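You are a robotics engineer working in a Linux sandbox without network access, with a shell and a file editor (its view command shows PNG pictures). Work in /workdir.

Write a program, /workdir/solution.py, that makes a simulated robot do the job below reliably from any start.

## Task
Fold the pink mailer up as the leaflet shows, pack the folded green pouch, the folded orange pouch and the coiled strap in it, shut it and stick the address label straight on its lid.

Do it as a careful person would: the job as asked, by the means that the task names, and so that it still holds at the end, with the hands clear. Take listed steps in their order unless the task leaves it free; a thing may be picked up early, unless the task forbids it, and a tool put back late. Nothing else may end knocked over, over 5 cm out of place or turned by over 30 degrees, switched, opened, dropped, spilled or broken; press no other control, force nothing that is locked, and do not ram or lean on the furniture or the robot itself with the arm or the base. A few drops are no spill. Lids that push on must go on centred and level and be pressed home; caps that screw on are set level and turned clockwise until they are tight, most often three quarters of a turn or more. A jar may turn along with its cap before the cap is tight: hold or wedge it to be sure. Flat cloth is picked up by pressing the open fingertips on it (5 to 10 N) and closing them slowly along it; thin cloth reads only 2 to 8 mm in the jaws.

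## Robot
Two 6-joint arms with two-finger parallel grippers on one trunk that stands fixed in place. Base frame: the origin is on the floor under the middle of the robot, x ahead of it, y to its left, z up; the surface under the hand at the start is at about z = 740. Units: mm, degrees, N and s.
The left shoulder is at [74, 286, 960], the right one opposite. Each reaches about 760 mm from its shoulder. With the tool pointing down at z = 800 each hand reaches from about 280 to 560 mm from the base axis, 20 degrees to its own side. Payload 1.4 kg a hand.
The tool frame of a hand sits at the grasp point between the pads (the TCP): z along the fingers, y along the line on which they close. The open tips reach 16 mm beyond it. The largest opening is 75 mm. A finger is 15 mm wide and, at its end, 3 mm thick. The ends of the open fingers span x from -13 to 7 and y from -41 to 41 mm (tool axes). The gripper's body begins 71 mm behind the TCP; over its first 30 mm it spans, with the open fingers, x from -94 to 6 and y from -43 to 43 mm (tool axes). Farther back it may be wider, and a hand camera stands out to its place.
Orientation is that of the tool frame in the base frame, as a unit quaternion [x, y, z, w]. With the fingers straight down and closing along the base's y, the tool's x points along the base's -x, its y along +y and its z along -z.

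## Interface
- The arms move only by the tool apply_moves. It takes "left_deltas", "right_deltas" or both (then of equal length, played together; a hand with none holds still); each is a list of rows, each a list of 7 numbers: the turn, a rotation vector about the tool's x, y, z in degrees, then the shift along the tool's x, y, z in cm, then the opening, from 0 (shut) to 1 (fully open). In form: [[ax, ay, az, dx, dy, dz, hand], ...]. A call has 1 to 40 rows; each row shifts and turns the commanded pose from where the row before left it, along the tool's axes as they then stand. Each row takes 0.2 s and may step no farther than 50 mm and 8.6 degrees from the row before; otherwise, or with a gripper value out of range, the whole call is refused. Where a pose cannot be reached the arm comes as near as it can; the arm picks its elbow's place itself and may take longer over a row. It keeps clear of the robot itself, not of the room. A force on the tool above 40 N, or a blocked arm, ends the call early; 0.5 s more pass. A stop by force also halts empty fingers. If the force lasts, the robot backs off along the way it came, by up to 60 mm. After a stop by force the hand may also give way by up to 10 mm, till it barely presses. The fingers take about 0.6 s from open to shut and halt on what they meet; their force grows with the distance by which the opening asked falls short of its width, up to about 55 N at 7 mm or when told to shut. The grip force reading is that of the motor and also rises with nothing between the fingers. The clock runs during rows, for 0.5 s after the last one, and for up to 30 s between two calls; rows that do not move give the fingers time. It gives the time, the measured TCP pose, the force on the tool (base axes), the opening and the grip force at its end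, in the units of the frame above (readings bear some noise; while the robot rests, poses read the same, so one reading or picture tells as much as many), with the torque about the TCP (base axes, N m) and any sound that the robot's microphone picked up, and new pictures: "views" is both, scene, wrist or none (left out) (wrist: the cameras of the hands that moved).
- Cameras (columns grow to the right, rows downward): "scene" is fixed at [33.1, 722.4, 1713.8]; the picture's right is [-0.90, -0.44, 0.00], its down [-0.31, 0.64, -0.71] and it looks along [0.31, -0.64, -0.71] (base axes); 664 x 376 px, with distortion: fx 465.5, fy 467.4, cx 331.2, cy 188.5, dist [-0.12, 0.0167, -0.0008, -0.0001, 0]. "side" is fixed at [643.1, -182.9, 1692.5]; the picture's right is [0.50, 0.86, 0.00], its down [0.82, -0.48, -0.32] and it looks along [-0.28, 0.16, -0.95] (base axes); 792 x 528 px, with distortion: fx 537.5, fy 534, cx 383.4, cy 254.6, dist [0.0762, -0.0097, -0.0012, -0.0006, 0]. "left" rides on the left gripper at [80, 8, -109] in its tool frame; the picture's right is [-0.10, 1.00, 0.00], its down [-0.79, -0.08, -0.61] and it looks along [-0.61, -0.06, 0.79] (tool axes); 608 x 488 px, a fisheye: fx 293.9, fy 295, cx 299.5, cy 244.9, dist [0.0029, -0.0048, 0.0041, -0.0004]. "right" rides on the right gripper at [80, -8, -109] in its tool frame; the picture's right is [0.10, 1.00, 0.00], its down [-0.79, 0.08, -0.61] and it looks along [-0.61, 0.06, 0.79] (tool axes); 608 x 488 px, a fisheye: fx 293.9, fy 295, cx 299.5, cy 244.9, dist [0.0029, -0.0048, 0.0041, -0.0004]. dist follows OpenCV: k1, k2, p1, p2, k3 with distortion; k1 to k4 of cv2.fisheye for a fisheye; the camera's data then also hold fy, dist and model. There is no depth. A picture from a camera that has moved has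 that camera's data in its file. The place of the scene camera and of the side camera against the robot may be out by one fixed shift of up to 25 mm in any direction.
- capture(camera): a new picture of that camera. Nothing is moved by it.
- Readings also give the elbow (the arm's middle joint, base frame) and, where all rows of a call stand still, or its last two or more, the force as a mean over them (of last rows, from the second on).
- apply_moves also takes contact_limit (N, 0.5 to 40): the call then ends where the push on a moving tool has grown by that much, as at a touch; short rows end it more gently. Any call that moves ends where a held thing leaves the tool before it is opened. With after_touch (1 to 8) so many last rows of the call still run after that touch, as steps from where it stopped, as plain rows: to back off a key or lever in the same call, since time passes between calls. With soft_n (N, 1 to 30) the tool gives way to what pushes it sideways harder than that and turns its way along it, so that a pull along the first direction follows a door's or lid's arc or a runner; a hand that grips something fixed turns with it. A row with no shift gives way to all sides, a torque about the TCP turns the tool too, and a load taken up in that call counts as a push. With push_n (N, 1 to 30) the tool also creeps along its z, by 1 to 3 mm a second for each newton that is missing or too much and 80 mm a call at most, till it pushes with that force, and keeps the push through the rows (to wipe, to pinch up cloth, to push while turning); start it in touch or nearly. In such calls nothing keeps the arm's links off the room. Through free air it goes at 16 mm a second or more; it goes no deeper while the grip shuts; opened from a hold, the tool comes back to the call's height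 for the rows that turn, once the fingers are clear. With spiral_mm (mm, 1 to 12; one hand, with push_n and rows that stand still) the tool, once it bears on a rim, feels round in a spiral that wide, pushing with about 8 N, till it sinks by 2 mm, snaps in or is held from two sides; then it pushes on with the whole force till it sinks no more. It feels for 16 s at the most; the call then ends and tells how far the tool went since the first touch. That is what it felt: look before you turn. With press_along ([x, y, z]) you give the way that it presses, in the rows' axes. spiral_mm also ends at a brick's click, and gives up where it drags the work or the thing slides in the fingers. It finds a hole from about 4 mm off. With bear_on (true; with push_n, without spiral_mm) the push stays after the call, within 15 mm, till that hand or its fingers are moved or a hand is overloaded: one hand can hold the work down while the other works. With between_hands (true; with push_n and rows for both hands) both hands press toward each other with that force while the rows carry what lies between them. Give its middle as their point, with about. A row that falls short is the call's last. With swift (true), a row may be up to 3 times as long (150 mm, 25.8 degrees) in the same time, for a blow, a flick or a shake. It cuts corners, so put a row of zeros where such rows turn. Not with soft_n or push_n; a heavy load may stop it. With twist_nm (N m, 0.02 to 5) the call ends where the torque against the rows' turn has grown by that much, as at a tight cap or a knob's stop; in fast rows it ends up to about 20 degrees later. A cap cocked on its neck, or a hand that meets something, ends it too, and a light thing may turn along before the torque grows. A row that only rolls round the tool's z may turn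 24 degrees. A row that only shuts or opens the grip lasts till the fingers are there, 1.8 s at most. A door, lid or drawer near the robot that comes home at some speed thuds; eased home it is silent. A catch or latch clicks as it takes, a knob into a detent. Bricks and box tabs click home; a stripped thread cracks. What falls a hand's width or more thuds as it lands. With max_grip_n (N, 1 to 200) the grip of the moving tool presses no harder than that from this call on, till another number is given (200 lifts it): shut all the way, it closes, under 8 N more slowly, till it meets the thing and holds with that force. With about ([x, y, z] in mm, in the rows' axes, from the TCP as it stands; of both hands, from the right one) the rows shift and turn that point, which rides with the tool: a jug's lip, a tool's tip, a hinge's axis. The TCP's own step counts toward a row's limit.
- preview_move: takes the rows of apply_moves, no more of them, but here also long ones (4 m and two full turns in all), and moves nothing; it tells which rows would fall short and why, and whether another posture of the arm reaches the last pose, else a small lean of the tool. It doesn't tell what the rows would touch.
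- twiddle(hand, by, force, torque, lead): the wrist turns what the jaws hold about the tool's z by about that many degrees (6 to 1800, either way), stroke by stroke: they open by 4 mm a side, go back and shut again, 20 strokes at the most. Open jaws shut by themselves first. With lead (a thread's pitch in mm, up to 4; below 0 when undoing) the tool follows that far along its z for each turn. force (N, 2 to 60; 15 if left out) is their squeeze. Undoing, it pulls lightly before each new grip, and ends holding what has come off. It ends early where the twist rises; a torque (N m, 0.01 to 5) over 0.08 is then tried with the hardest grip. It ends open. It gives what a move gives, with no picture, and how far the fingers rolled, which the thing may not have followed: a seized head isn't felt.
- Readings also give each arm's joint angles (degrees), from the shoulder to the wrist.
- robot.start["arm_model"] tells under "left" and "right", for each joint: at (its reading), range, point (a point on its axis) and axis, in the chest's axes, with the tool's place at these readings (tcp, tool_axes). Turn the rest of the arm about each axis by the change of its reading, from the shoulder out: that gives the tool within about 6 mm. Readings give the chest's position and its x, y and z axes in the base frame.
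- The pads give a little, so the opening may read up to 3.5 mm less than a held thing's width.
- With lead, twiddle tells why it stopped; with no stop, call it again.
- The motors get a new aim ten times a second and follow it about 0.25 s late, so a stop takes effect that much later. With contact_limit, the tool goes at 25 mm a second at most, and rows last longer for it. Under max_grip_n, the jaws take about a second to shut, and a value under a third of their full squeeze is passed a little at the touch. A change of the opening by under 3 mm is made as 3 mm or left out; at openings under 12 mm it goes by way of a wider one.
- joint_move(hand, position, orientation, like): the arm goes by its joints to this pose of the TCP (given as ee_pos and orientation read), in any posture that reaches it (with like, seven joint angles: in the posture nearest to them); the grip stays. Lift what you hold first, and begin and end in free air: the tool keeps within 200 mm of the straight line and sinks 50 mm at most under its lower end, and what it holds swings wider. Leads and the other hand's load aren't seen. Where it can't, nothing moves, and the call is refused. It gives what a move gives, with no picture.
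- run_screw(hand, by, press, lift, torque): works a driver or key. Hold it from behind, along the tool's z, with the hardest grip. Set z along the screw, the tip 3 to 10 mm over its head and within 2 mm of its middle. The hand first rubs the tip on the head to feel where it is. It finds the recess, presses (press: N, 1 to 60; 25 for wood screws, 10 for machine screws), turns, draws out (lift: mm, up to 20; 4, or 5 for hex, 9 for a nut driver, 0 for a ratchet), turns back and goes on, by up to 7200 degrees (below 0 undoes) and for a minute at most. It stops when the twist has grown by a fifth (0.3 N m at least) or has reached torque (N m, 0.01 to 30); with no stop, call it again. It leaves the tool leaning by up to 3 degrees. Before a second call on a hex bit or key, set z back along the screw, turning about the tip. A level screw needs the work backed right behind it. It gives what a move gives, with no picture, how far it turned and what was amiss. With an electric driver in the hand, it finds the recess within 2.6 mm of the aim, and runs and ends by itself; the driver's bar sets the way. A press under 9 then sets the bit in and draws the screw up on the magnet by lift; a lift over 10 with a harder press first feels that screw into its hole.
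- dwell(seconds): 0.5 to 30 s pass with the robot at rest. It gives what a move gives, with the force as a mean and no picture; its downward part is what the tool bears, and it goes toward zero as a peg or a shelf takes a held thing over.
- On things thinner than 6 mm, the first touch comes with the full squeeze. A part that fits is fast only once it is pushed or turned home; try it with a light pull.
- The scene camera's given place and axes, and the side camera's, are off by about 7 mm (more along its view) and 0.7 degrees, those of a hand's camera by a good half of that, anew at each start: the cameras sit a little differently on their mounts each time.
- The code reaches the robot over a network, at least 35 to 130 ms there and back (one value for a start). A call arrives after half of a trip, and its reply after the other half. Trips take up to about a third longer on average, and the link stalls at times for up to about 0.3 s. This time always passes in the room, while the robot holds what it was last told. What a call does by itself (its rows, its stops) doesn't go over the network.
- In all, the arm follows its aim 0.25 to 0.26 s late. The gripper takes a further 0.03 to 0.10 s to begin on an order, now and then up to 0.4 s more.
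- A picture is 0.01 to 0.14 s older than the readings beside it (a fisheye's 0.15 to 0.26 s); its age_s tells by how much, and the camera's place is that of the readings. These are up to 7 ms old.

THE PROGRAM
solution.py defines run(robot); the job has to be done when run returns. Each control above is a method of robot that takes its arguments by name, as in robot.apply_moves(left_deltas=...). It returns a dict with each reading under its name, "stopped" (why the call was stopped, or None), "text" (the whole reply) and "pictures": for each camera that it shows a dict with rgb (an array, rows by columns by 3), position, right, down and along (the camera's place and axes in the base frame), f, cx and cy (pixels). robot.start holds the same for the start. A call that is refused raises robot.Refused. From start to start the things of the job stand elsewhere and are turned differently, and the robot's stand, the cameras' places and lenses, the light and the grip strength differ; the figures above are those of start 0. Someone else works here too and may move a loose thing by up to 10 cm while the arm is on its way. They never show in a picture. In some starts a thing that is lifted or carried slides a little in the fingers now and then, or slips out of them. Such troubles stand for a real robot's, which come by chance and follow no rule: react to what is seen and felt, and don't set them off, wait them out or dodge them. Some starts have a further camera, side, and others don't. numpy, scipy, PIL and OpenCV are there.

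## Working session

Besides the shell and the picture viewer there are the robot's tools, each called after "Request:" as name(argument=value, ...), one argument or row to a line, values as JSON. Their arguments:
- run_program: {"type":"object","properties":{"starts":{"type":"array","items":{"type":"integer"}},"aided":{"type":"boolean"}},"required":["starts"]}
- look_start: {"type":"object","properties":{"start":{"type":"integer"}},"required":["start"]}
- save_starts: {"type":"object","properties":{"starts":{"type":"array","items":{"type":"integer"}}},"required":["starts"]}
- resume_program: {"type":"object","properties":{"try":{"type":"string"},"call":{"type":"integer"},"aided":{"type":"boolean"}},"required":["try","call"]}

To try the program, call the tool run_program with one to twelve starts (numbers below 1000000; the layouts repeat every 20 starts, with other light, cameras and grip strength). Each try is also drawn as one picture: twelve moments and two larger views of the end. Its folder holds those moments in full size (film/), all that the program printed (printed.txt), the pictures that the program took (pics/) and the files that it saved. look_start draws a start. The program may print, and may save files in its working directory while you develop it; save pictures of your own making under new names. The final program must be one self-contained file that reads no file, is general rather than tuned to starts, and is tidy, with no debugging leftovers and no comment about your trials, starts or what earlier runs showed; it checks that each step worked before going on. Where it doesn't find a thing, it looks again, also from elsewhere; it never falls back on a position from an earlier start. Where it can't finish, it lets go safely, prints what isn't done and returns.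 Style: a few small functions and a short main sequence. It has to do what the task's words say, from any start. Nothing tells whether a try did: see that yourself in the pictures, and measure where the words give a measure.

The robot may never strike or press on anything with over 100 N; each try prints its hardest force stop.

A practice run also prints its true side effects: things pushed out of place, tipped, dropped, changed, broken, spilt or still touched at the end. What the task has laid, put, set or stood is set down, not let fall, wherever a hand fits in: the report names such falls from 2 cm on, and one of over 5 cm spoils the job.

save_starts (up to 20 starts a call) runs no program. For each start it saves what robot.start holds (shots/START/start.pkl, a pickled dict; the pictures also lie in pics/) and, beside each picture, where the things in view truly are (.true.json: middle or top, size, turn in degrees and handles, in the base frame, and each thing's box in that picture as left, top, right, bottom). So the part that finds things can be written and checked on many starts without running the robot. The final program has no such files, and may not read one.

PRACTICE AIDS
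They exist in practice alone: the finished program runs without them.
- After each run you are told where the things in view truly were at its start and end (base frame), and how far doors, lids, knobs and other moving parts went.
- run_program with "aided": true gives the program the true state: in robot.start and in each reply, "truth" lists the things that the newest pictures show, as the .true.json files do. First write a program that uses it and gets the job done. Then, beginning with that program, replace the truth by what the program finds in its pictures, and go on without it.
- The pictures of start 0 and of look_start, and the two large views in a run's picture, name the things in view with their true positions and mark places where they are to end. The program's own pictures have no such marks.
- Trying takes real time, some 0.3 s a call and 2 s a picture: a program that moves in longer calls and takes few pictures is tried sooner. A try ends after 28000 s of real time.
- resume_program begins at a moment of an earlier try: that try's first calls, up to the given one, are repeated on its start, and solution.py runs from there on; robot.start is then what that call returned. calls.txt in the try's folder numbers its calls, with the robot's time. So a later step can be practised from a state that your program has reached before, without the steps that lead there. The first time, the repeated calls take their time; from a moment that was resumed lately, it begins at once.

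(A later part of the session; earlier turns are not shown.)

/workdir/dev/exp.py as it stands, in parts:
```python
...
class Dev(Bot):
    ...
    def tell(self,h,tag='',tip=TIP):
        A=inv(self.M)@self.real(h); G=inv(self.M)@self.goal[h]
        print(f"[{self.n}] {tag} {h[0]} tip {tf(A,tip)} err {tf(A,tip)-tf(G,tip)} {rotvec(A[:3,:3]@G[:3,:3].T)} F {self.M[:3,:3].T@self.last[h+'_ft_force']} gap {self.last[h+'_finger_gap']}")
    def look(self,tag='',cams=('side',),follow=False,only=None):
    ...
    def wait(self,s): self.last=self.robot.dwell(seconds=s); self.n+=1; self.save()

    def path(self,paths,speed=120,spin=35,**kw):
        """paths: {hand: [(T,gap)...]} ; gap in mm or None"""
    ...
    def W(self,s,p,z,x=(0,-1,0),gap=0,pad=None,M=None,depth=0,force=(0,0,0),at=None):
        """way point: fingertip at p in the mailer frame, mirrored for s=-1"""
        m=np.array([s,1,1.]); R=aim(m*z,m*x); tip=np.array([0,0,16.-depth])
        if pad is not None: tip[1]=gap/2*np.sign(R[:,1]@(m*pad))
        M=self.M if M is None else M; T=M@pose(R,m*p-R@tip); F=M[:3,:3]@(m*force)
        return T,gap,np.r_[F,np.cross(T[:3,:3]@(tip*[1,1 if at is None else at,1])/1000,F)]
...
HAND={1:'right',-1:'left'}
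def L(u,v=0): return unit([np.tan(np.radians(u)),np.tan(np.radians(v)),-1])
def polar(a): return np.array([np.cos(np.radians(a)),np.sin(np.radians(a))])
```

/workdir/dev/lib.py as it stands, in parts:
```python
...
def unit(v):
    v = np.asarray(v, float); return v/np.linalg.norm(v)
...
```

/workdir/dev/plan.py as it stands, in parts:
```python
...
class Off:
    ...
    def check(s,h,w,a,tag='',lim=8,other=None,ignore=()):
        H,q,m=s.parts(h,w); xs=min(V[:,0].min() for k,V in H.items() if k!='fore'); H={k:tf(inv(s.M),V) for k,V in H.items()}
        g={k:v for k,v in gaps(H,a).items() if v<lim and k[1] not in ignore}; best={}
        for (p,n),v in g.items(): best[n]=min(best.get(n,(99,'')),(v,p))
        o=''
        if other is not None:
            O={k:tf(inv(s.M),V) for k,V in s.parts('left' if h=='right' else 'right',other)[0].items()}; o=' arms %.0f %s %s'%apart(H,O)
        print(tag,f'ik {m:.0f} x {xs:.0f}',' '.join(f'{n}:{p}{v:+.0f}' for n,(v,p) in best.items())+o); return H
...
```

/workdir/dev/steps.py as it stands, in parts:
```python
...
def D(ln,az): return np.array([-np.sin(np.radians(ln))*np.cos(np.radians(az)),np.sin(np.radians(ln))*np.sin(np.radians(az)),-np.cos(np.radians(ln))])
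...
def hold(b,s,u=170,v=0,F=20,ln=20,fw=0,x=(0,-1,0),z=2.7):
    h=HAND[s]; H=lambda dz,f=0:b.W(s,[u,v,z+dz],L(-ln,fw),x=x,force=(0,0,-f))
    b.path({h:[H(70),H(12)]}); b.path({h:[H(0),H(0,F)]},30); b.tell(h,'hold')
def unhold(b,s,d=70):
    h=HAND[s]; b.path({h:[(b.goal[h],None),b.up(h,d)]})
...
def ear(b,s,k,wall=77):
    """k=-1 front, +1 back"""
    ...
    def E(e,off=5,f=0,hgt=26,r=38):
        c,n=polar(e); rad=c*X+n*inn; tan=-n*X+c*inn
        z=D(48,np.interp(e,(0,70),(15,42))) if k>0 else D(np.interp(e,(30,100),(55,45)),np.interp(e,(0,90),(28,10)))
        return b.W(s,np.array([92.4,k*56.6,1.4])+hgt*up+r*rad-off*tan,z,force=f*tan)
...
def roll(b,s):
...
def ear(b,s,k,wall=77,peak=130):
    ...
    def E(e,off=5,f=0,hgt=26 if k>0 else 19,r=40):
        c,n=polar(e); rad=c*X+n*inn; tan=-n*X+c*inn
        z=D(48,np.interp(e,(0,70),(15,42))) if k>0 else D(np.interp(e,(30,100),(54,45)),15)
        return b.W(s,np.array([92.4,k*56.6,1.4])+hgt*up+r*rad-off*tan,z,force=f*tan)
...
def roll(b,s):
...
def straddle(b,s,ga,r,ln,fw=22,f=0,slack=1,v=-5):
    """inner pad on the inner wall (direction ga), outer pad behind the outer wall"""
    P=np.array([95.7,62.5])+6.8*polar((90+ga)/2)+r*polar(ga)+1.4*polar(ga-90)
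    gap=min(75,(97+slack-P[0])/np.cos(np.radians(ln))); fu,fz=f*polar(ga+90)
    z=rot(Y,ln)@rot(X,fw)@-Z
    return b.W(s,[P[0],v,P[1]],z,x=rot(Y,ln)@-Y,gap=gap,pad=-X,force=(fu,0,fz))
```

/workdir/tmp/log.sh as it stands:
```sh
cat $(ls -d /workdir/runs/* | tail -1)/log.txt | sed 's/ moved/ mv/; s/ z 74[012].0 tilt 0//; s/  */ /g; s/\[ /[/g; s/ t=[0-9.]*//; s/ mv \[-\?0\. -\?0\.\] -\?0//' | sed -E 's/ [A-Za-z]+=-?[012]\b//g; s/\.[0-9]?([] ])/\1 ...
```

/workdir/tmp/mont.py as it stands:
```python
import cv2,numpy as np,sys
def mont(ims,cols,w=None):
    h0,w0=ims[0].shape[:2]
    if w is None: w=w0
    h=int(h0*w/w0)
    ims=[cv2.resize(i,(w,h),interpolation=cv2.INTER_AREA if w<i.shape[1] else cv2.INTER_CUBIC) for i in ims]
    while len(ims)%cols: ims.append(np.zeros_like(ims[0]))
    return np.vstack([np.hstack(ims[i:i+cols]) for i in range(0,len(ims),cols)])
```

```bash
cd /workdir
cat > solution.py <<'E'
import sys; sys.path.insert(0,'/workdir/dev')
from steps import *
def run(robot):
    b=Dev(robot,('033_start1',84)); h='right'
    def P(a,r,f=0,ln=28):
        v,z=np.array([56.6,1.4])+r*polar(a)+1.4*polar(a-90); F=f*polar(a+90)
        return b.W(1,[65,-v,z],L(-30,ln),x=(1,0,0),gap=25,pad=-Y,force=(0,-F[0],F[1]))
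    see=lambda t:b.look(t,(h,),only=('fwall',))
    b.path({h:[P(62,90),P(62,46)]},60)
    def over(a,f,secs):
        b.path({h:[P(x,46,max(0,f*(x-75)/60)) for x in range(70,a+1,10)]},40); see('over'); b.tell(h)
        for _ in range(secs//10): b.wait(10)
        b.path({h:[P(x,46,0) for x in range(a-10,55,-10)]},60); see(f'rest {a} {secs}')
    over(140,4,0); over(140,4,30); b.wait(20); see('later'); over(140,9,10); over(140,5,90); b.wait(20); see('later')
E
```

```text
(no output)
```

Request:
resume_program(
  try="033_start1",
  call=84,
  aided=true,
)

```text
start 1: the program ran to its end; ended at 399 s after 34 calls; force stops 0; side effects: post box is still touched; post box front is still touched; picture: runs/040_start1/film.png
truly, at the start (base frame, mm): pink mailer middle [390.0, 30.0, 741.0], turned -79.0 degrees; folded green pouch middle [590.0, -368.0, 749.0], turned -75.0 degrees; pink mailer inside top [394.0, 31.0, 743.0], turned -79.0 degrees; folded orange pouch middle [447.0, -394.0, 749.0], turned 95.0 degrees; coiled strap middle [584.0, -140.0, 749.0], turned -96.0 degrees; address label middle [617.0, 230.0, 815.0], turned -74.0 degrees; pink mailer left inner wall middle [353.0, 220.0, 741.0], turned to 0.0 degrees (shut 90.0, open 0.0); pink mailer left wall top middle [359.0, 188.0, 741.0], turned to 0.0 degrees (shut 90.0, open 0.0); pink mailer left outer wall middle [366.0, 154.0, 741.0], turned to -0.0 degrees (shut 90.0, open 0.0); pink mailer left front ear middle [283.0, 129.0, 741.0], turned to -0.0 degrees (shut 90.0, open 0.0); pink mailer left back ear middle [452.0, 162.0, 741.0], turned to 0.0 degrees (shut 90.0, open 0.0); pink mailer left lid wing middle [539.0, 168.0, 741.0], turned to 0.0 degrees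 (shut 90.0, open 0.0)
truly, at the end (base frame, mm): pink mailer middle [385.0, 7.0, 741.0], turned -77.0 degrees; folded green pouch middle [590.0, -368.0, 749.0], turned -75.0 degrees; pink mailer inside top [389.0, 8.0, 743.0], turned -77.0 degrees; folded orange pouch middle [447.0, -394.0, 749.0], turned 95.0 degrees; coiled strap middle [484.0, -491.0, 749.0], turned -134.0 degrees; address label middle [617.0, 230.0, 815.0], turned -74.0 degrees; pink mailer right front ear middle [350.0, -121.0, 770.0], turned to -1.0 degrees (shut 90.0, open 0.0); pink mailer left outer wall middle [357.0, 131.0, 741.0], turned to 0.0 degrees (shut 90.0, open 0.0); pink mailer left back ear middle [423.0, 136.0, 769.0], turned to -1.2 degrees (shut 90.0, open 0.0); pink mailer front wall middle [325.0, -6.0, 771.0], turned to 80.5 degrees (shut 90.0, open 0.0); pink mailer back wall middle [448.0, 21.0, 771.0], turned to 74.5 degrees (shut 90.0, open 0.0); pink mailer left front ear middle [299.0, 109.0, 770.0], turned to -1.0 degrees (shut 90.0, open 0.0); pink mailer left wall top middle [350.0, 164.0, 742.0], turned to 1.6 degrees (shut 90.0, open 0.0); pink mailer right outer wall middle [412.0, -116.0, 741.0], turned to -0.0 degrees (shut 90.0, open 0.0); pink mailer right wall top middle [420.0, -149.0, 742.0], turned to 0.4 degrees (shut 90.0, open 0.0); pink mailer left lid wing middle [447.0, 131.0, 854.0], turned to 0.0 degrees (shut 90.0, open 0.0)
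truly, parts that move: pink mailer left inner wall turns from 90 (shut) to 0 (open) degrees: 0 at the start, 0 to 11.8 on the way, 11.8 at the end; pink mailer left wall top turns from 90 (shut) to 0 (open) degrees: 0 at the start, 0 to 1.6 on the way, 1.6 at the end; pink mailer left outer wall turns from 90 (shut) to 0 (open) degrees: -0 at the start, -0 to -0 on the way, 0 at the end; pink mailer left front ear turns from 90 (shut) to 0 (open) degrees: -0 at the start, -13.9 to 0.3 on the way, -1 at the end; pink mailer left back ear turns from 90 (shut) to 0 (open) degrees: 0 at the start, -1.2 to 0 on the way, -1.2 at the end; pink mailer left lid wing turns from 90 (shut) to 0 (open) degrees: 0 at the start, 0 to 0 on the way, 0 at the end; pink mailer back wall turns from 90 (shut) to 0 (open) degrees: 74.5 at the start, 74.5 to 74.5 on the way, 74.5 at the end; pink mailer front wall turns from 90 (shut) to 0 (open) degrees: 76.8 at the start, 76.8 to 141.6 on the way, 80.5 at the end
```

```bash
cd /workdir; sh tmp/log.sh
```

```text
[87] over | fwall=137
[87] r tip [66 -14 38] err [1 -3 0] [-0 -0 -0] F [1 -5 8 ] gap 25.2
[89] rest 140 0 | fwall=79
[91] over | fwall=138
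[91] r tip [66 -13 38] err [1 -2 0] [-0 0 -0] F [1 -6 6] gap 25.2
[96] rest 140 30 | fwall=81
[98] later | fwall=81
[100] over | fwall=141
[100] r tip [66 -2 43] err [1 8 5] [1 0 -0] F [-0 -7 7 ] gap 25.2
[103] rest 140 10 | fwall=83
[105] over mv [1 -0] 0 | fwall=139
[105] r tip [66 -10 38] err [1 0 1 ] [0 0 -0] F [0 -6 7] gap 25.2
[116] rest 140 90 mv [1 0] 1 | fwall=81
[118] later mv [1 0] 1 | fwall=80
```

```bash
cd /workdir
cat >> dev/steps.py <<'E'
def restore(b,s,k,top=91):
    def P(a,off=9,u=78,r=42,f=0):
        v,z=np.array([56.6,1.4])+r*polar(a)+off*polar(a-90); return b.W(s,[u,k*v,z],D(52,0 if k>0 else 30),force=(0,-k*f,0))
    b.path({HAND[s]:[P(60,15,170,75),P(60,15,130),P(60,15)]}); b.path({HAND[s]:[P(top,8,f=1.5)]},40); b.look('up',(HAND[s],))
    b.path({HAND[s]:[P(60,15),P(60,15,130),P(60,15,170,75)]}); b.look('restored',(HAND[s],))
def raise_(b,s):
    h=HAND[s]; O=np.array([95.7,1.4])
    def C(al,ga,r,ln,f=0,gap=0,az=30):
        u,z=O+61.1*polar(al)+6.8*polar((al+ga)/2)+r*polar(ga)+3*polar(ga-90); fu,fz=f*polar(ga+90)
        return b.W(s,[u,-5,z],D(ln,az),force=(fu,0,fz),gap=gap)
    S=lambda u,z,ln=57:b.W(s,[u,-5,z],D(ln,15))
    b.path({h:[S(250,70,45),S(245,12)]}); b.path({h:[S(240,3),S(205,3)]},40)
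    b.path({h:[C(al,al+25,38,57,1.2,az=15+al/6) for al in range(0,51,10)]+[C(al,al+28,40,55,2) for al in range(60,91,10)]},60); b.tell(h); b.look('up',(h,))
E
cat > tmp/p1.py <<'E'
import sys; sys.path.insert(0,'/workdir/dev')
from plan import *
from steps import *
b=Off(); s=1
for k in(1,-1):
    def P(a,off=9,u=78,r=42,f=0):
        v,z=np.array([56.6,1.4])+r*polar(a)+off*polar(a-90); return b.W(s,[u,k*v,z],D(52,0 if k>0 else 30),force=(0,-k*f,0))
    for w,a in((P(60,15,170,75),67),(P(60,15,130),67),(P(60,15),67),(P(70,8),70),(P(91,8),91)): b.check('right',w,dict(front=a,back=a,Rfear=75,Rbear=75),f'{k} {a}',lim=12)
E
python tmp/p1.py
cat > solution.py <<'E'
import sys; sys.path.insert(0,'/workdir/dev')
from steps import *
def run(robot):
    b=Dev(robot,('037_start1',107)); h='right'; S=lambda *a,**k:straddle(b,1,*a,**k)
    restore(b,1,-1); b.path({h:[b.W(1,[220,0,90],D(52,10))]}); restore(b,1,1); raise_(b,1)
    b.path({h:[S(120,40,60,f=2,slack=8),S(140,40,52,f=2.5,slack=4)]},40); b.tell(h); b.look('140',(h,))
    for A in(((160,40,45),(180,40,35)),((200,40,25),(220,40,15)),((240,40,7),),((255,40,3),),((265,40,0),)):
        b.path({h:[S(*a,f=3 if a[0]<230 else 1) for a in A]},30,20); b.tell(h); b.look(str(A[-1][0]),(h,))
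    T=S(270,40,0)[0]; b.path({h:[(T,0)]*4}); b.tell(h); b.look('pinch',(h,))
    b.path({h:[(T,30)]*3}); b.look('open',(h,'side'))
E
```

```text
1 67 ik 30 x 402 
1 67 ik 36 x 386 
1 67 ik 37 x 386 back:fin+1+2 lid:fin+1+9 Rbear:fin+1+3 Rwing:body-18
1 70 ik 37 x 373 back:tip+1-4 lid:tip+1+4 Rbear:tip+1-4 Rwing:body-17
1 91 ik 37 x 359 back:tip-1-0 lid:tip+1+3 Rbear:tip-1-0 Rwing:fin+1+0
-1 67 ik 14 x 137 
-1 67 ik 16 x 153 
-1 67 ik 18 x 153 front:tip+1-3 Rfear:tip+1-2
-1 70 ik 20 x 166 front:tip-1-4 Rfear:tip+1-4
-1 91 ik 24 x 180 front:tip+1-4 Rfear:tip+1-4
```

```bash
cd /workdir; cat >> dev/steps.py <<'E'
def earpt(b,s,k,a,gap,dz=0,f=0,e=86):
    v,z=np.array([56.6,1.4])+36*polar(a)+40*polar(a+90); F=f*unit(40*polar(a+180)+36*polar(a+90))
    return b.W(s,[92.4+40*polar(e)[0],k*v,z+dz],L(-5,38 if k>0 else 22),gap=gap,force=(0,k*F[0],F[1]))
def restore(b,s,k,a0=68,keep=False):
    h=HAND[s]; P=lambda *a,**kw:earpt(b,s,k,*a,**kw)
    b.path({h:[P(a0,36,45)]}); b.path({h:[P(a0,36)]},60); b.path({h:[P(a0,0)]*3}); b.tell(h)
    b.path({h:[P(80,0,f=1),P(90,0,f=2.5)]},30); b.look('up',(h,))
    if not keep: b.path({h:[P(90,25)]*2+[P(80,25,50)]}); b.look('restored',(h,))
E
cat > tmp/p1.py <<'E'
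import sys; sys.path.insert(0,'/workdir/dev')
from plan import *
from steps import *
b=Off(); s=1; hold=b.W(-1,[45,0,2.7],L(-8,20))
for k in(1,-1):
    for w,a,back in((earpt(b,1,k,68,36,45),68,80),(earpt(b,1,k,68,36),68,80),(earpt(b,1,k,90,3),90,90),(earpt(b,1,k,80,25,50),80,80)): b.check('right',w,dict(front=a,back=back,Rfear=86,Rbear=86),f'{k} {a}',lim=12,other=hold)
E
python tmp/p1.py
sed -i 's/restore(b,1,-1); b.path.*restore(b,1,1);/restore(b,1,-1); restore(b,1,1); b.path({h:[b.W(1,[200,-20,110],D(40,30))]});/' solution.py; python dev/dry.py 1 | tail -3
```

```text
1 68 ik 54 x 257  arms 63 body wrist
1 68 ik 51 x 257  arms 61 body body
1 90 ik 47 x 241 Rfear:tip+1+5 Rbear:tip+1-2 lid:fin+1+4 Rwing:fin+1+4 arms 60 body body
1 80 ik 52 x 248  arms 63 body wrist
-1 68 ik 57 x 213  arms 63 body wrist
-1 68 ik 53 x 213  arms 64 body body
-1 90 ik 56 x 230 Rfear:tip+1-2 Rbear:tip+1+11 lid:fin+1+8 Rwing:fin-1+8 arms 62 body body
-1 80 ik 59 x 223  arms 63 body wrist
dry done 143
```

Request:
resume_program(
  try="037_start1",
  call=107,
  aided=true,
)

```text
start 1: the program ran to its end; ended at 289 s after 36 calls; force stops 0; side effects: post box is still touched; post box right side is still touched; post box right inner is still touched; picture: runs/041_start1/film.png
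truly, at the start (base frame, mm): pink mailer middle [390.0, 30.0, 741.0], turned -79.0 degrees; folded green pouch middle [590.0, -368.0, 749.0], turned -75.0 degrees; pink mailer inside top [394.0, 31.0, 743.0], turned -79.0 degrees; folded orange pouch middle [447.0, -394.0, 749.0], turned 95.0 degrees; coiled strap middle [584.0, -140.0, 749.0], turned -96.0 degrees; address label middle [617.0, 230.0, 815.0], turned -74.0 degrees; pink mailer left inner wall middle [353.0, 220.0, 741.0], turned to 0.0 degrees (shut 90.0, open 0.0); pink mailer left wall top middle [359.0, 188.0, 741.0], turned to 0.0 degrees (shut 90.0, open 0.0); pink mailer left outer wall middle [366.0, 154.0, 741.0], turned to -0.0 degrees (shut 90.0, open 0.0); pink mailer left front ear middle [283.0, 129.0, 741.0], turned to -0.0 degrees (shut 90.0, open 0.0); pink mailer left back ear middle [452.0, 162.0, 741.0], turned to 0.0 degrees (shut 90.0, open 0.0); pink mailer left lid wing middle [539.0, 168.0, 741.0], turned to 0.0 degrees (shut 90.0, open 0.0)
truly, at the end (base frame, mm): pink mailer middle [384.0, 7.0, 741.0], turned -77.0 degrees; folded green pouch middle [590.0, -368.0, 749.0], turned -75.0 degrees; pink mailer inside top [388.0, 7.0, 743.0], turned -77.0 degrees; folded orange pouch middle [447.0, -394.0, 749.0], turned 95.0 degrees; coiled strap middle [484.0, -491.0, 749.0], turned -134.0 degrees; address label middle [617.0, 230.0, 815.0], turned -74.0 degrees; pink mailer right inner wall middle [400.0, -64.0, 787.0], turned to 108.7 degrees (shut 90.0, open 0.0); pink mailer right wall top middle [405.0, -86.0, 806.0], turned to 26.7 degrees (shut 90.0, open 0.0); pink mailer right outer wall middle [406.0, -87.0, 772.0], turned to 89.3 degrees (shut 90.0, open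 0.0); pink mailer right front ear middle [364.0, -93.0, 777.0], turned to 89.4 degrees (shut 90.0, open 0.0); pink mailer right back ear middle [448.0, -74.0, 778.0], turned to 89.2 degrees (shut 90.0, open 0.0); pink mailer front wall middle [320.0, -8.0, 770.0], turned to 72.1 degrees (shut 90.0, open 0.0); pink mailer left outer wall middle [356.0, 130.0, 742.0], turned to 0.0 degrees (shut 90.0, open 0.0); pink mailer left front ear middle [294.0, 107.0, 769.0], turned to 0.3 degrees (shut 90.0, open 0.0); pink mailer back wall middle [450.0, 22.0, 770.0], turned to 68.2 degrees (shut 90.0, open 0.0); pink mailer left back ear middle [424.0, 136.0, 768.0], turned to -1.2 degrees (shut 90.0, open 0.0)
truly, parts that move: pink mailer left inner wall turns from 90 (shut) to 0 (open) degrees: 0 at the start, 0 to 11.8 on the way, 11.8 at the end; pink mailer left wall top turns from 90 (shut) to 0 (open) degrees: 0 at the start, 0 to 1.6 on the way, 1.6 at the end; pink mailer left outer wall turns from 90 (shut) to 0 (open) degrees: -0 at the start, -0 to -0 on the way, 0 at the end; pink mailer left front ear turns from 90 (shut) to 0 (open) degrees: -0 at the start, -0 to 0.3 on the way, 0.3 at the end; pink mailer left back ear turns from 90 (shut) to 0 (open) degrees: 0 at the start, -1.2 to 0 on the way, -1.2 at the end; pink mailer left lid wing turns from 90 (shut) to 0 (open) degrees: 0 at the start, 0 to 0 on the way, 0 at the end; pink mailer back wall turns from 90 (shut) to 0 (open) degrees: 74.5 at the start, 64.1 to 74.5 on the way, 68.2 at the end; pink mailer front wall turns from 90 (shut) to 0 (open) degrees: 76.8 at the start, 69.8 to 76.8 on the way, 72.1 at the end
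```

```bash
cd /workdir; sh tmp/log.sh; python tmp/show.py last right 0-999 5 330
```

```text
[110] r tip [95 -30 49] err [-0 3 0 ] [0 0 -0] F [-2 -0 1] gap 3.0
[112] up mv [1 -0] 1 | bwall=64 fwall=72 Rbear=70 Rfear=88
[114] restored mv [1 -0] 1 | bwall=64 fwall=72 Rbear=70 Rfear=76
[117] r tip [96 33 49] err [1 0 0] [0 -1 2] F [-0 -0 0 ] gap 2.6
[119] up mv [1 -0] 1 | bwall=68 fwall=72 Rbear=87 Rfear=76
[121] restored mv [1 -0] 1 | bwall=68 fwall=72 Rbear=70 Rfear=76
[125] r tip [79 -6 100] err [1 -1 -5 ] [-0 0 0] F [1 1 0] gap 0.0
[126] up mv [1 -0] 1 | bwall=68 fwall=72 Rbear=94 Rfear=94 Rinn=15 Rout=92 Rtop=9
[127] r tip [80 -6 71] err [-1 -1 -0] [-0 1 0] F [-0 -1 1] gap 60.3
[128] 140 mv [1 -0] 1 | bwall=68 fwall=72 Rbear=99 Rfear=100 Rinn=23 Rout=93 Rtop=20
[129] r tip [77 -7 46] err [3 -2 -5] [-1 0 -0] F [0 -0 2] gap 57.4
[130] 180 mv [1 -0] 1 | bwall=68 fwall=72 Rbear=99 Rfear=98 Rinn=38 Rout=90 Rtop=56
[131] r tip [79 -5 38] err [1 -0 3] [-0 0 -0] F [0 -2 6 ] gap 41.4
[132] 220 mv [1 -0] 1 | bwall=68 fwall=72 Rbear=94 Rfear=94 Rinn=88 Rout=90 Rtop=38
[133] r tip [81 -5 39] err [-1 -0 10] [-0 2 -0] F [4 -4 10] gap 32.6
[134] 240 mv [1 -0] 1 | bwall=68 fwall=72 Rbear=89 Rfear=89 Rinn=105 Rout=89 Rtop=29
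[135] r tip [83 -5 38] err [-4 -0 13] [-0 3 -0] F [4 -4 12] gap 30.0
[136] 255 mv [1 -0] 1 | bwall=68 fwall=72 Rbear=89 Rfear=90 Rinn=111 Rout=90 Rtop=27
[137] r tip [82 -5 38] err [-8 -0 15] [-0 4 -0] F [4 -5 9] gap 29.2
[138] 265 mv [1 -0] 1 | bwall=68 fwall=72 Rbear=89 Rfear=90 Rinn=111 Rout=90 Rtop=27
[139] r tip [82 -5 38] err [-10 -0 16] [-0 4 -0] F [3 -4 11] gap 29.2
[140] pinch mv [1 -0] 1 | bwall=68 fwall=72 Rbear=89 Rfear=90 Rinn=111 Rout=90 Rtop=28
[143] open mv [1 -0] 1 | bwall=68 fwall=72 Rbear=89 Rfear=89 Rinn=109 Rout=89 Rtop=27
/workdir/runs/041_start1 13
```

```bash
cd /workdir; python tmp/show.py last right 112,114,119,140 4 480; python - <<'E'
import pickle,glob
for f in sorted(glob.glob('runs/041*/snap*right*')):
    c=pickle.load(open(f,'rb')); print(c['n'],c['read']['right_finger_gap'],c['read']['right_grasp_force'],c['read']['right_ft_force'],c['read']['right_ee_pos'])
E
```

```text
/workdir/runs/041_start1 4
112 3.0 50.2 [-7.3, 0.1, 9.3] [372.4, -86.6, 808.6]
114 24.8 0.0 [-1.9, -1.9, -0.9] [374.9, -88.1, 851.3]
119 2.6 50.3 [2.4, 1.8, 4.5] [420.4, -74.7, 809.1]
121 24.4 0.0 [-0.5, -0.1, -1.3] [417.4, -78.5, 851.6]
126 0.0 38.8 [1.3, -1.0, 0.6] [389.9, -79.6, 854.4]
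128 60.3 0.9 [-1.1, 0.5, 1.7] [389.6, -80.9, 823.3]
130 57.4 1.2 [-0.2, -0.4, 2.3] [388.7, -73.7, 803.5]
132 41.4 1.3 [-2.6, -0.9, 6.0] [390.2, -69.5, 799.3]
134 32.6 18.4 [-4.0, -4.9, 10.3] [390.0, -69.3, 800.2]
136 30.0 48.8 [-4.0, -4.9, 12.3] [390.2, -69.6, 799.7]
138 29.2 45.8 [-4.4, -5.4, 9.9] [389.7, -68.9, 800.0]
140 29.2 45.7 [-3.8, -4.8, 11.5] [389.8, -68.6, 800.1]
142 33.7 22.7 [-3.5, -2.5, 9.3] [394.2, -66.3, 800.1]
```

View /workdir/tmp/o.png

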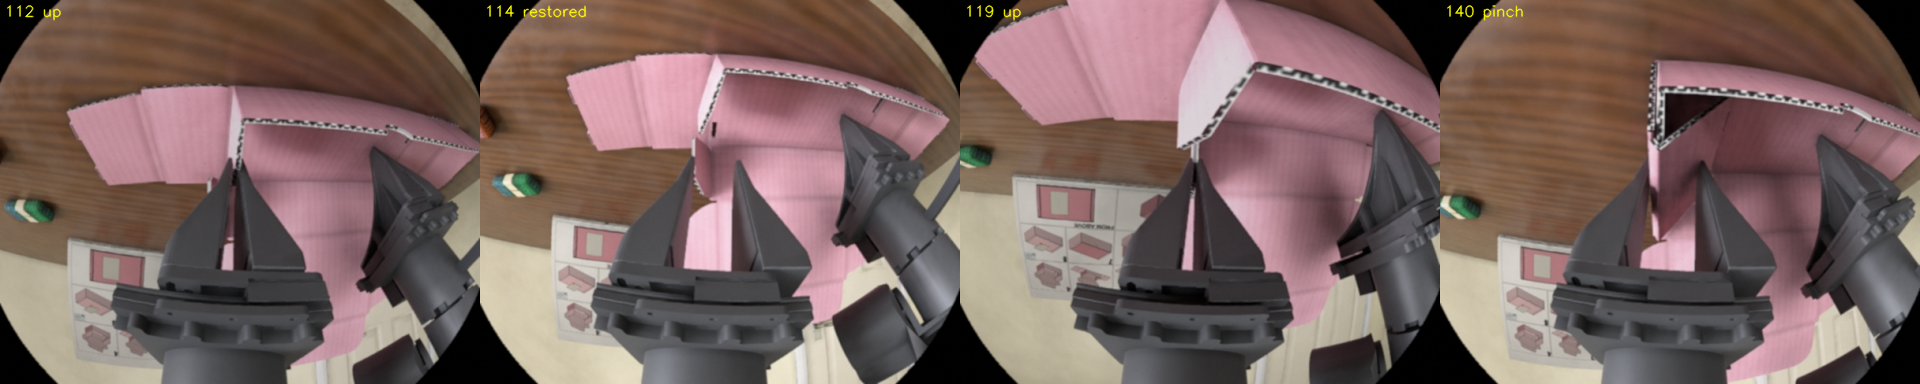

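```bash
cd /workdir; cat >> dev/steps.py <<'E'
def earpt(b,s,k,a,gap,dz=0,f=0,e=86):
    v,z=np.array([56.6,1.4])+36*polar(a)+40*polar(a+90); F=f*unit(40*polar(a+180)+36*polar(a+90))
    return b.W(s,[92.4+40*polar(e)[0],k*v,z+dz],L(-5,a-48 if k>0 else 112-a),gap=gap,force=(0,k*F[0],F[1]))
def restore(b,s,k,a0=68,keep=False):
    h=HAND[s]; P=lambda *a,**kw:earpt(b,s,k,*a,**kw)
    b.path({h:[P(a0,36,45)]}); b.path({h:[P(a0,36)]},60); b.path({h:[P(a0,0)]*3})
    b.path({h:[P(80,0,f=1),P(90,0,f=2.5)]},30); b.tell(h); b.look('up',(h,))
    if not keep: b.path({h:[P(90,25)]*2+[P(80,25,50)]}); b.look('restored',(h,))
E
python tmp/p1.py | cut -c1-100; python dev/dry.py 1 | tail -3
```

```text
1 68 ik 56 x 283 lid:fin+1+1 tuck:fin+1-9 Rwing:fin+1+4 arms 62 body wrist
1 68 ik 65 x 283 lid:fin+1-12 tuck:body-6 Rwing:fin-1-13 arms 63 body body
1 90 ik 43 x 238 Rfear:tip+1+3 Rbear:tip+1-2 lid:fin+1+11 Rwing:fin+1+11 arms 60 body body
1 80 ik 59 x 255  arms 63 body wrist
-1 68 ik 36 x 187  arms 69 body wrist
-1 68 ik 33 x 187  arms 65 body body
-1 90 ik 56 x 230 Rfear:tip+1-2 Rbear:tip+1+11 lid:fin+1+8 Rwing:fin-1+8 arms 62 body body
-1 80 ik 49 x 208  arms 63 body wrist
dry done 143
```

Request:
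resume_program(
  try="037_start1",
  call=107,
  aided=true,
)

```text
start 1: the program ran to its end; ended at 291 s after 36 calls; force stops 0; side effects: post box is still touched; post box right side is still touched; post box right inner is still touched; picture: runs/042_start1/film.png
truly, at the start (base frame, mm): pink mailer middle [390.0, 30.0, 741.0], turned -79.0 degrees; folded green pouch middle [590.0, -368.0, 749.0], turned -75.0 degrees; pink mailer inside top [394.0, 31.0, 743.0], turned -79.0 degrees; folded orange pouch middle [447.0, -394.0, 749.0], turned 95.0 degrees; coiled strap middle [584.0, -140.0, 749.0], turned -96.0 degrees; address label middle [617.0, 230.0, 815.0], turned -74.0 degrees; pink mailer left inner wall middle [353.0, 220.0, 741.0], turned to 0.0 degrees (shut 90.0, open 0.0); pink mailer left wall top middle [359.0, 188.0, 741.0], turned to 0.0 degrees (shut 90.0, open 0.0); pink mailer left outer wall middle [366.0, 154.0, 741.0], turned to -0.0 degrees (shut 90.0, open 0.0); pink mailer left front ear middle [283.0, 129.0, 741.0], turned to -0.0 degrees (shut 90.0, open 0.0); pink mailer left back ear middle [452.0, 162.0, 741.0], turned to 0.0 degrees (shut 90.0, open 0.0); pink mailer left lid wing middle [539.0, 168.0, 741.0], turned to 0.0 degrees (shut 90.0, open 0.0)
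truly, at the end (base frame, mm): pink mailer middle [384.0, 7.0, 741.0], turned -77.0 degrees; folded green pouch middle [590.0, -368.0, 749.0], turned -75.0 degrees; pink mailer inside top [388.0, 8.0, 743.0], turned -77.0 degrees; folded orange pouch middle [447.0, -394.0, 749.0], turned 95.0 degrees; coiled strap middle [484.0, -491.0, 749.0], turned -134.0 degrees; address label middle [617.0, 230.0, 815.0], turned -74.0 degrees; pink mailer right inner wall middle [400.0, -65.0, 786.0], turned to 108.5 degrees (shut 90.0, open 0.0); pink mailer right wall top middle [404.0, -86.0, 806.0], turned to 30.2 degrees (shut 90.0, open 0.0); pink mailer right outer wall middle [405.0, -87.0, 772.0], turned to 89.2 degrees (shut 90.0, open 0.0); pink mailer right front ear middle [365.0, -93.0, 776.0], turned to 89.4 degrees (shut 90.0, open 0.0); pink mailer right back ear middle [445.0, -75.0, 777.0], turned to 89.2 degrees (shut 90.0, open 0.0); pink mailer front wall middle [321.0, -7.0, 771.0], turned to 74.2 degrees (shut 90.0, open 0.0); pink mailer left outer wall middle [356.0, 130.0, 742.0], turned to 0.0 degrees (shut 90.0, open 0.0); pink mailer left front ear middle [296.0, 107.0, 770.0], turned to 0.3 degrees (shut 90.0, open 0.0); pink mailer back wall middle [449.0, 21.0, 771.0], turned to 71.3 degrees (shut 90.0, open 0.0); pink mailer left back ear middle [423.0, 136.0, 769.0], turned to -1.2 degrees (shut 90.0, open 0.0)
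truly, parts that move: pink mailer left inner wall turns from 90 (shut) to 0 (open) degrees: 0 at the start, 0 to 0 on the way, 0 at the end; pink mailer left wall top turns from 90 (shut) to 0 (open) degrees: 0 at the start, 0 to 1.6 on the way, 1.6 at the end; pink mailer left outer wall turns from 90 (shut) to 0 (open) degrees: -0 at the start, -0 to -0 on the way, 0 at the end; pink mailer left front ear turns from 90 (shut) to 0 (open) degrees: -0 at the start, -0 to 0.3 on the way, 0.3 at the end; pink mailer left back ear turns from 90 (shut) to 0 (open) degrees: 0 at the start, -1.2 to 0 on the way, -1.2 at the end; pink mailer left lid wing turns from 90 (shut) to 0 (open) degrees: 0 at the start, 0 to 0 on the way, 0 at the end; pink mailer front wall turns from 90 (shut) to 0 (open) degrees: 70.5 at the start, 69.3 to 90.3 on the way, 74.2 at the end; pink mailer right inner wall turns from 90 (shut) to 0 (open) degrees: 5.5 at the start, 5.5 to 112 on the way, 108.5 at the end
```

```bash
cd /workdir; sh tmp/log.sh | sed 's/mv [^|]*//'
```

```text
[111] r tip [93 -14 38] err [-1 2 1 ] [1 -0 0] F [-2 -3 1] gap 3.0
[112] up | bwall=64 fwall=90 Rbear=70 Rfear=90
[114] restored | bwall=64 fwall=77 Rbear=70 Rfear=76
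[118] r tip [93 15 37] err [-1 -1 0] [-0 -1 2] F [-1 2 2] gap 2.6
[119] up | bwall=86 fwall=77 Rbear=89 Rfear=76
[121] restored | bwall=77 fwall=77 Rbear=70 Rfear=76
[125] r tip [78 -6 102] err [0 -1 -3] [-0 0 0] F [2 0 1] gap 0.0
[126] up | bwall=70 fwall=73 Rbear=92 Rfear=92 Rinn=16 Rout=91 Rtop=9
[127] r tip [80 -7 71] err [-1 -2 0] [-0 1 0] F [1 0 1] gap 62.9
[128] 140 | bwall=70 fwall=73 Rbear=97 Rfear=98 Rinn=23 Rout=92 Rtop=22
[129] r tip [77 -8 47] err [3 -3 -5] [-0 -0 -0] F [0 2 0] gap 57.4
[130] 180 | bwall=70 fwall=73 Rbear=97 Rfear=95 Rinn=38 Rout=89 Rtop=58
[131] r tip [81 -6 37] err [3 -1 2] [-0 0 -0] F [0 -0 5 ] gap 42.2
[132] 220 | bwall=70 fwall=73 Rbear=90 Rfear=90 Rinn=87 Rout=89 Rtop=41
[133] r tip [81 -6 36] err [-1 -1 8] [-0 2 -0] F [1 -4 6] gap 32.9
[134] 240 | bwall=70 fwall=73 Rbear=89 Rfear=89 Rinn=103 Rout=89 Rtop=34
[135] r tip [83 -6 36 ] err [-4 -1 11] [-0 3 -0] F [2 -4 8] gap 28.9
[136] 255 | bwall=70 fwall=73 Rbear=89 Rfear=90 Rinn=111 Rout=90 Rtop=31
[137] r tip [83 -6 36] err [-7 -1 13] [-0 4 -0] F [1 -3 8] gap 28.1
[138] 265 | bwall=71 fwall=74 Rbear=89 Rfear=90 Rinn=112 Rout=90 Rtop=31
[139] r tip [83 -6 36] err [-9 -1 13] [-0 4 -0] F [1 -4 8] gap 28.1
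[140] pinch | bwall=71 fwall=74 Rbear=89 Rfear=90 Rinn=112 Rout=90 Rtop=31
[143] open | bwall=71 fwall=74 Rbear=89 Rfear=89 Rinn=108 Rout=89 Rtop=30
```

```bash
cd /workdir
cat >> dev/steps.py <<'E'
def earpt(b,s,k,a,gap,dz=0,f=0,e=86,down=0):
    v,z=np.array([56.6,1.4])+36*polar(a)+40*polar(a+90); F=f*unit(40*polar(a+180)+36*polar(a+90))
    return b.W(s,[92.4+40*polar(e)[0],k*v,z+dz],L(-5,a-44 if k>0 else 108-a),gap=gap,force=(0,k*F[0],F[1]-down))
def restore(b,s,k,a0=68,keep=False):
    h=HAND[s]; P=lambda *a,**kw:earpt(b,s,k,*a,**kw)
    b.path({h:[P(a0,36,45)]}); b.path({h:[P(a0,36)]},60); b.path({h:[P(a0,0)]*3})
    b.path({h:[P(80,0,f=1,down=2),P(90,0,f=2.5,down=3)]},30); b.tell(h); b.look('up',(h,))
    if not keep: b.path({h:[P(90,25)]*2+[P(80,25,50)]}); b.look('restored',(h,))
def H2(b,s): hold(b,s,45,0,F=20,ln=8,fw=20)
E
cat > solution.py <<'E'
import sys; sys.path.insert(0,'/workdir/dev')
from steps import *
def run(robot):
    b=Dev(robot,('037_start1',107)); s=-1; h=HAND[s]; S=lambda *a,**k:straddle(b,s,*a,**k)
    unhold(b,-1,90); b.path({'left':[b.W(-1,[200,-40,110],D(40,20))],'right':[b.W(1,[120,-20,120],L(-8,20))]}); H2(b,1)
    ear(b,-1,-1); ear(b,-1,1); raise_(b,s)
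    b.path({h:[S(120,40,60,f=2,slack=8),S(140,40,52,f=2.5,slack=4),S(160,40,45,f=3),S(180,40,35,f=3),S(200,40,25,f=3)]},40); b.tell(h); b.look('200',(h,))
    unhold(b,-s,80); restore(b,-s,-1,70); restore(b,-s,1,64,True)
    for A in(((220,40,15),),((240,40,7),),((255,40,3),),((265,40,0),)):
        b.path({h:[S(*a,f=3 if a[0]<230 else 1) for a in A]},30,20); b.tell(h); b.look(str(A[-1][0]),(h,))
    T=S(270,40,0)[0]; b.path({h:[(T,0)]*4}); b.tell(h); b.look('pinch',(h,))
    b.path({h:[(T,30)]*3}); b.look('open',(h,'side'))
E
python dev/dry.py 1 2>&1| tail
```

```text
   DRY 112 rows 8 {'left bar': (-3, 2)}
dry done 155
```

Request:
resume_program(
  try="037_start1",
  call=107,
  aided=true,
)

```text
start 1: the program ran to its end; ended at 319 s after 48 calls; force stops 0; side effects: post box right back ear is still touched; post box left side is still touched; picture: runs/043_start1/film.png
truly, at the start (base frame, mm): pink mailer middle [390.0, 30.0, 741.0], turned -79.0 degrees; folded green pouch middle [590.0, -368.0, 749.0], turned -75.0 degrees; pink mailer inside top [394.0, 31.0, 743.0], turned -79.0 degrees; folded orange pouch middle [447.0, -394.0, 749.0], turned 95.0 degrees; coiled strap middle [584.0, -140.0, 749.0], turned -96.0 degrees; address label middle [617.0, 230.0, 815.0], turned -74.0 degrees; pink mailer left inner wall middle [353.0, 220.0, 741.0], turned to 0.0 degrees (shut 90.0, open 0.0); pink mailer left wall top middle [359.0, 188.0, 741.0], turned to 0.0 degrees (shut 90.0, open 0.0); pink mailer left outer wall middle [366.0, 154.0, 741.0], turned to -0.0 degrees (shut 90.0, open 0.0); pink mailer left front ear middle [283.0, 129.0, 741.0], turned to -0.0 degrees (shut 90.0, open 0.0); pink mailer left back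 ear middle [452.0, 162.0, 741.0], turned to 0.0 degrees (shut 90.0, open 0.0); pink mailer left lid wing middle [539.0, 168.0, 741.0], turned to 0.0 degrees (shut 90.0, open 0.0)
truly, at the end (base frame, mm): pink mailer middle [402.0, 13.0, 749.0], turned -83.0 degrees; folded green pouch middle [590.0, -368.0, 749.0], turned -75.0 degrees; pink mailer inside top [406.0, 14.0, 750.0], turned -83.0 degrees; folded orange pouch middle [447.0, -394.0, 749.0], turned 95.0 degrees; coiled strap middle [484.0, -491.0, 749.0], turned -134.0 degrees; address label middle [617.0, 230.0, 815.0], turned -74.0 degrees; pink mailer left front ear middle [321.0, 119.0, 785.0], turned to -1.5 degrees (shut 90.0, open 0.0); pink mailer right back ear middle [445.0, -78.0, 770.0], turned to 85.2 degrees (shut 90.0, open 0.0); pink mailer right front ear middle [371.0, -93.0, 777.0], turned to 75.3 degrees (shut 90.0, open 0.0); pink mailer right outer wall middle [418.0, -112.0, 742.0], turned to 4.5 degrees (shut 90.0, open 0.0); pink mailer left outer wall middle [387.0, 139.0, 758.0], turned to -2.0 degrees (shut 90.0, open 0.0); pink mailer left back ear middle [422.0, 115.0, 785.0], turned to 69.7 degrees (shut 90.0, open 0.0); pink mailer right wall top middle [422.0, -145.0, 742.0], turned to -0.4 degrees (shut 90.0, open 0.0); pink mailer left wall top middle [382.0, 172.0, 760.0], turned to 12.8 degrees (shut 90.0, open 0.0); pink mailer right lid wing middle [468.0, -95.0, 857.0], turned to 0.1 degrees (shut 90.0, open 0.0); pink mailer front wall middle [336.0, 3.0, 777.0], turned to 68.6 degrees (shut 90.0, open 0.0)
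truly, parts that move: pink mailer left inner wall turns from 90 (shut) to 0 (open) degrees: 0 at the start, 0 to 13 on the way, 12.7 at the end; pink mailer left wall top turns from 90 (shut) to 0 (open) degrees: 0 at the start, 0 to 12.8 on the way, 12.8 at the end; pink mailer left outer wall turns from 90 (shut) to 0 (open) degrees: -0 at the start, -3.9 to 0.4 on the way, -2 at the end; pink mailer left front ear turns from 90 (shut) to 0 (open) degrees: -0 at the start, -3.9 to 0.3 on the way, -1.5 at the end; pink mailer left back ear turns from 90 (shut) to 0 (open) degrees: 0 at the start, -1.2 to 122.3 on the way, 69.7 at the end; pink mailer left lid wing turns from 90 (shut) to 0 (open) degrees: 0 at the start, -0.2 to 0 on the way, -0.2 at the end; pink mailer front wall turns from 90 (shut) to 0 (open) degrees: 70.5 at the start, 68.6 to 76.9 on the way, 68.6 at the end; pink mailer right inner wall turns from 90 (shut) to 0 (open) degrees: 5.5 at the start, 5.5 to 5.5 on the way, 5.5 at the end
```

```bash
cd /workdir; sh tmp/log.sh | sed 's/mv [^|]*//'; python tmp/show.py last all 127-999 4 400
```

```text
[111] hold r tip [49 -6 -2] err [4 -6 -4] [-1 -0 -0] F [-0 0 22 ] gap 0.0
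 . 112 ["left hand out of reach, approached as far as the arm can: row 4 (row 4: the arm would meet the robot's body; short by 6 mm and 0 degrees)"]
 !! None
 . 113 ["left hand out of reach, approached as far as the arm can: row 1 (row 1: the arm would meet the robot's body; short by 9 mm and 0 degrees)"]
 !! None
[113] l tip [-194 -91 69] err [0 0 0] [0 0 0] F [0 0 -0] gap 0.0
[115] ear | bwall=64 fwall=70 Linn=12 Rbear=70 Rfear=76 Rinn=6
 . 116 ["left hand out of reach, approached as far as the arm can: row 1 (row 1: the arm would meet the robot's body; short by 13 mm and 1 degrees)"]
 !! None
[117] rest | bwall=64 fwall=70 Linn=12 Rbear=70 Rfear=76 Rinn=6
[119] l tip [-70 32 37 ] err [-0 2 2] [0 -0 0] F [-0 -1 2] gap 0.0
[121] ear | bwall=68 fwall=70 Lbear=122 Rbear=70 Rfear=76
[123] rest | bwall=68 fwall=70 Lbear=70 Linn=12 Rbear=70 Rfear=76
[126] l tip [-78 -10 103] err [-0 -5 -2] [-0 0 -0] F [-1 -1 0] gap 0.0
[127] up | bwall=68 fwall=70 Lbear=70 Rbear=70 Rfear=76
[128] l tip [-93 -18 26] err [-18 -13 -16] [-2 3 0] F [-2 -1 1] gap 51.1
[129] 200 | bwall=68 fwall=70 Lbear=70 Linn=13 Ltop=12 Rbear=70 Rfear=76
[134] r tip [94 -13 37] err [-0 3 0] [0 -0 0] F [-1 -5 5] gap 2.2
[135] up | Lbear=70 Linn=13 Lout=-4 Ltop=12 Rbear=69 Rfear=78 Rinn=6 Rout=4
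[137] restored | bwall=67 Lbear=71 Linn=13 Ltop=12 Rbear=69 Rfear=76
[141] r tip [92 18 35] err [-2 1 -1] [0 -0 1 ] F [-1 3 6] gap 2.2
[142] up | fwall=69 Lbear=70 Lfear=-4 Ltop=13 Rbear=86 Rfear=75 Rout=4
[143] l tip [-95 -13 23] err [-17 -8 -11] [-1 3 0] F [0 1 0 ] gap 41.8
[144] 220 | fwall=69 Lbear=70 Ltop=13 Rbear=86 Rfear=75 Rinn=6 Rout=4
[145] l tip [-93 -10 22] err [-11 -5 -5] [-0 1 0] F [-1 -0 -0] gap 30.0
[146] 240 | fwall=69 Lbear=70 Ltop=13 Rbear=86 Rfear=75 Rinn=6 Rout=5
[147] l tip [-96 -8 20] err [-9 -3 -4] [-0 1 0] F [-0 -1 0] gap 20.7
[148] 255 | fwall=69 Lbear=70 Ltop=13 Rbear=85 Rfear=75 Rinn=6 Rout=4
[149] l tip [-98 -7 19] err [-7 -2 -3] [-0 0 0] F [-0 -1 1] gap 13.7
[150] 265 | fwall=69 Lbear=70 Ltop=13 Rbear=85 Rfear=75 Rinn=6 Rout=4
[151] l tip [-94 -6 19] err [-2 -1 -2] [-0 0 0] F [-0 -1 0] gap 0.0
[152] pinch | fwall=69 Lbear=70 Ltop=13 Rbear=85 Rfear=75 Rinn=6 Rout=5
[155] open | fwall=69 Lbear=70 Ltop=13 Rbear=85 Rfear=75 Rinn=6 Rout=4
/workdir/runs/043_start1 12
```

```bash
cd /workdir; cat >> dev/steps.py <<'E'
def earway(b,s,k,e,off=5,f=0,hgt=24,r=40,wall=75):
    up=np.r_[0,k*polar(wall)[0],polar(wall)[1]]; inn=np.r_[0,-k*polar(wall)[1],polar(wall)[0]]
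    c,n=polar(e); rad=c*X+n*inn; tan=-n*X+c*inn; p=np.array([92.4,k*56.6,1.4])+hgt*up+r*rad-off*tan
    if k>0: return b.W(s,p,D(48,np.interp(e,(0,70),(15,42))),force=f*tan)
    return b.W(s,p-4*n*tan,D(42,np.interp(e,(0,60),(25,-10))),x=(1,0,0),force=f*tan)
def ear(b,s,k,peak=130):
    h=HAND[s]; E=lambda *a,**kw:earway(b,s,k,*a,**kw)
    b.path({h:[E(0,25,hgt=90,r=70),E(0,25,r=60,hgt=30),E(0,25)]})
    b.path({h:[E(e,5,min(1.6,e/10)) for e in range(0,peak+1,10)]},60); b.tell(h); b.look('ear',(h,))
    b.path({h:[E(e) for e in (105,85,65,45)]+[E(40,15,hgt=70,r=70)]},80); b.look('rest',(h,),True)
E
cat > tmp/p1.py <<'E'
import sys; sys.path.insert(0,'/workdir/dev')
from plan import *
from steps import *
b=Off(384,8,-78); s=-1; hold=b.W(1,[45,0,2.7],L(-8,20))
for e in(0,30,60,90,110,130): b.check('left',earway(b,s,-1,e),dict(front=75,back=75,Lfear=e,Linn=12),f'{e}',lim=12,other=hold)
for w in(earway(b,s,-1,0,25,hgt=90,r=70),earway(b,s,-1,0,25,hgt=30,r=60)): b.check('left',w,dict(front=75,back=75,Linn=12),lim=12)
E
python tmp/p1.py; python dev/dry.py 1 2>&1| tail
```

```text
0 ik 10 x 167 Lfear:tip+1-1 arms 116 fin+1 body
30 ik 21 x 222 Lfear:tip+1-4 arms 114 body body
60 ik 39 x 272 Lfear:tip+1-3 arms 101 body body
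90 ik 43 x 285 Lfear:tip-1+1 arms 86 body body
110 ik 45 x 288 Lfear:tip-1+2 arms 73 fin+1 body
130 ik 46 x 287 Lfear:tip-1+2 arms 59 fin+1 body
 ik 6 x 126 
 ik 3 x 142 
  ?? margin 111 left 5.479391251758386 [ 33.4   6.5 169.5 -32.5  75.6 -48.2] 1
dry done 153
```

```bash
cd /workdir; sed -i 's/D(42,np.interp(e,(0,60),(25,-10)))/D(42,np.interp(e,(0,50),(5,-12)))/; s/p-4\*n\*tan,/p-5*tan,/; s/E(0,25,hgt=90,r=70),E(0,25,r=60,hgt=30),E(0,25)\]/E(0,18,hgt=90,r=70),E(0,20,r=60,hgt=30),E(0,20)]/' dev/steps.py; sed -i 's/0,25,hgt=90/0,18,hgt=90/; s/0,25,hgt=30/0,20,hgt=30/' tmp/p1.py; python tmp/p1.py; python dev/dry.py 1 2>&1| tail
```

```text
0 ik 17 x 205 Lfear:tip+1-3 arms 114 body body
30 ik 30 x 248 Lfear:tip+1-4 arms 113 body body
60 ik 41 x 272 Lfear:tip+1-3 arms 101 body body
90 ik 45 x 286 Lfear:tip-1+2 arms 86 body body
110 ik 47 x 290 Lfear:tip-1+3 arms 73 fin+1 body
130 ik 47 x 289 Lfear:tip-1+3 arms 60 fin+1 body
 ik 14 x 169 
 ik 12 x 185 
dry done 153
```

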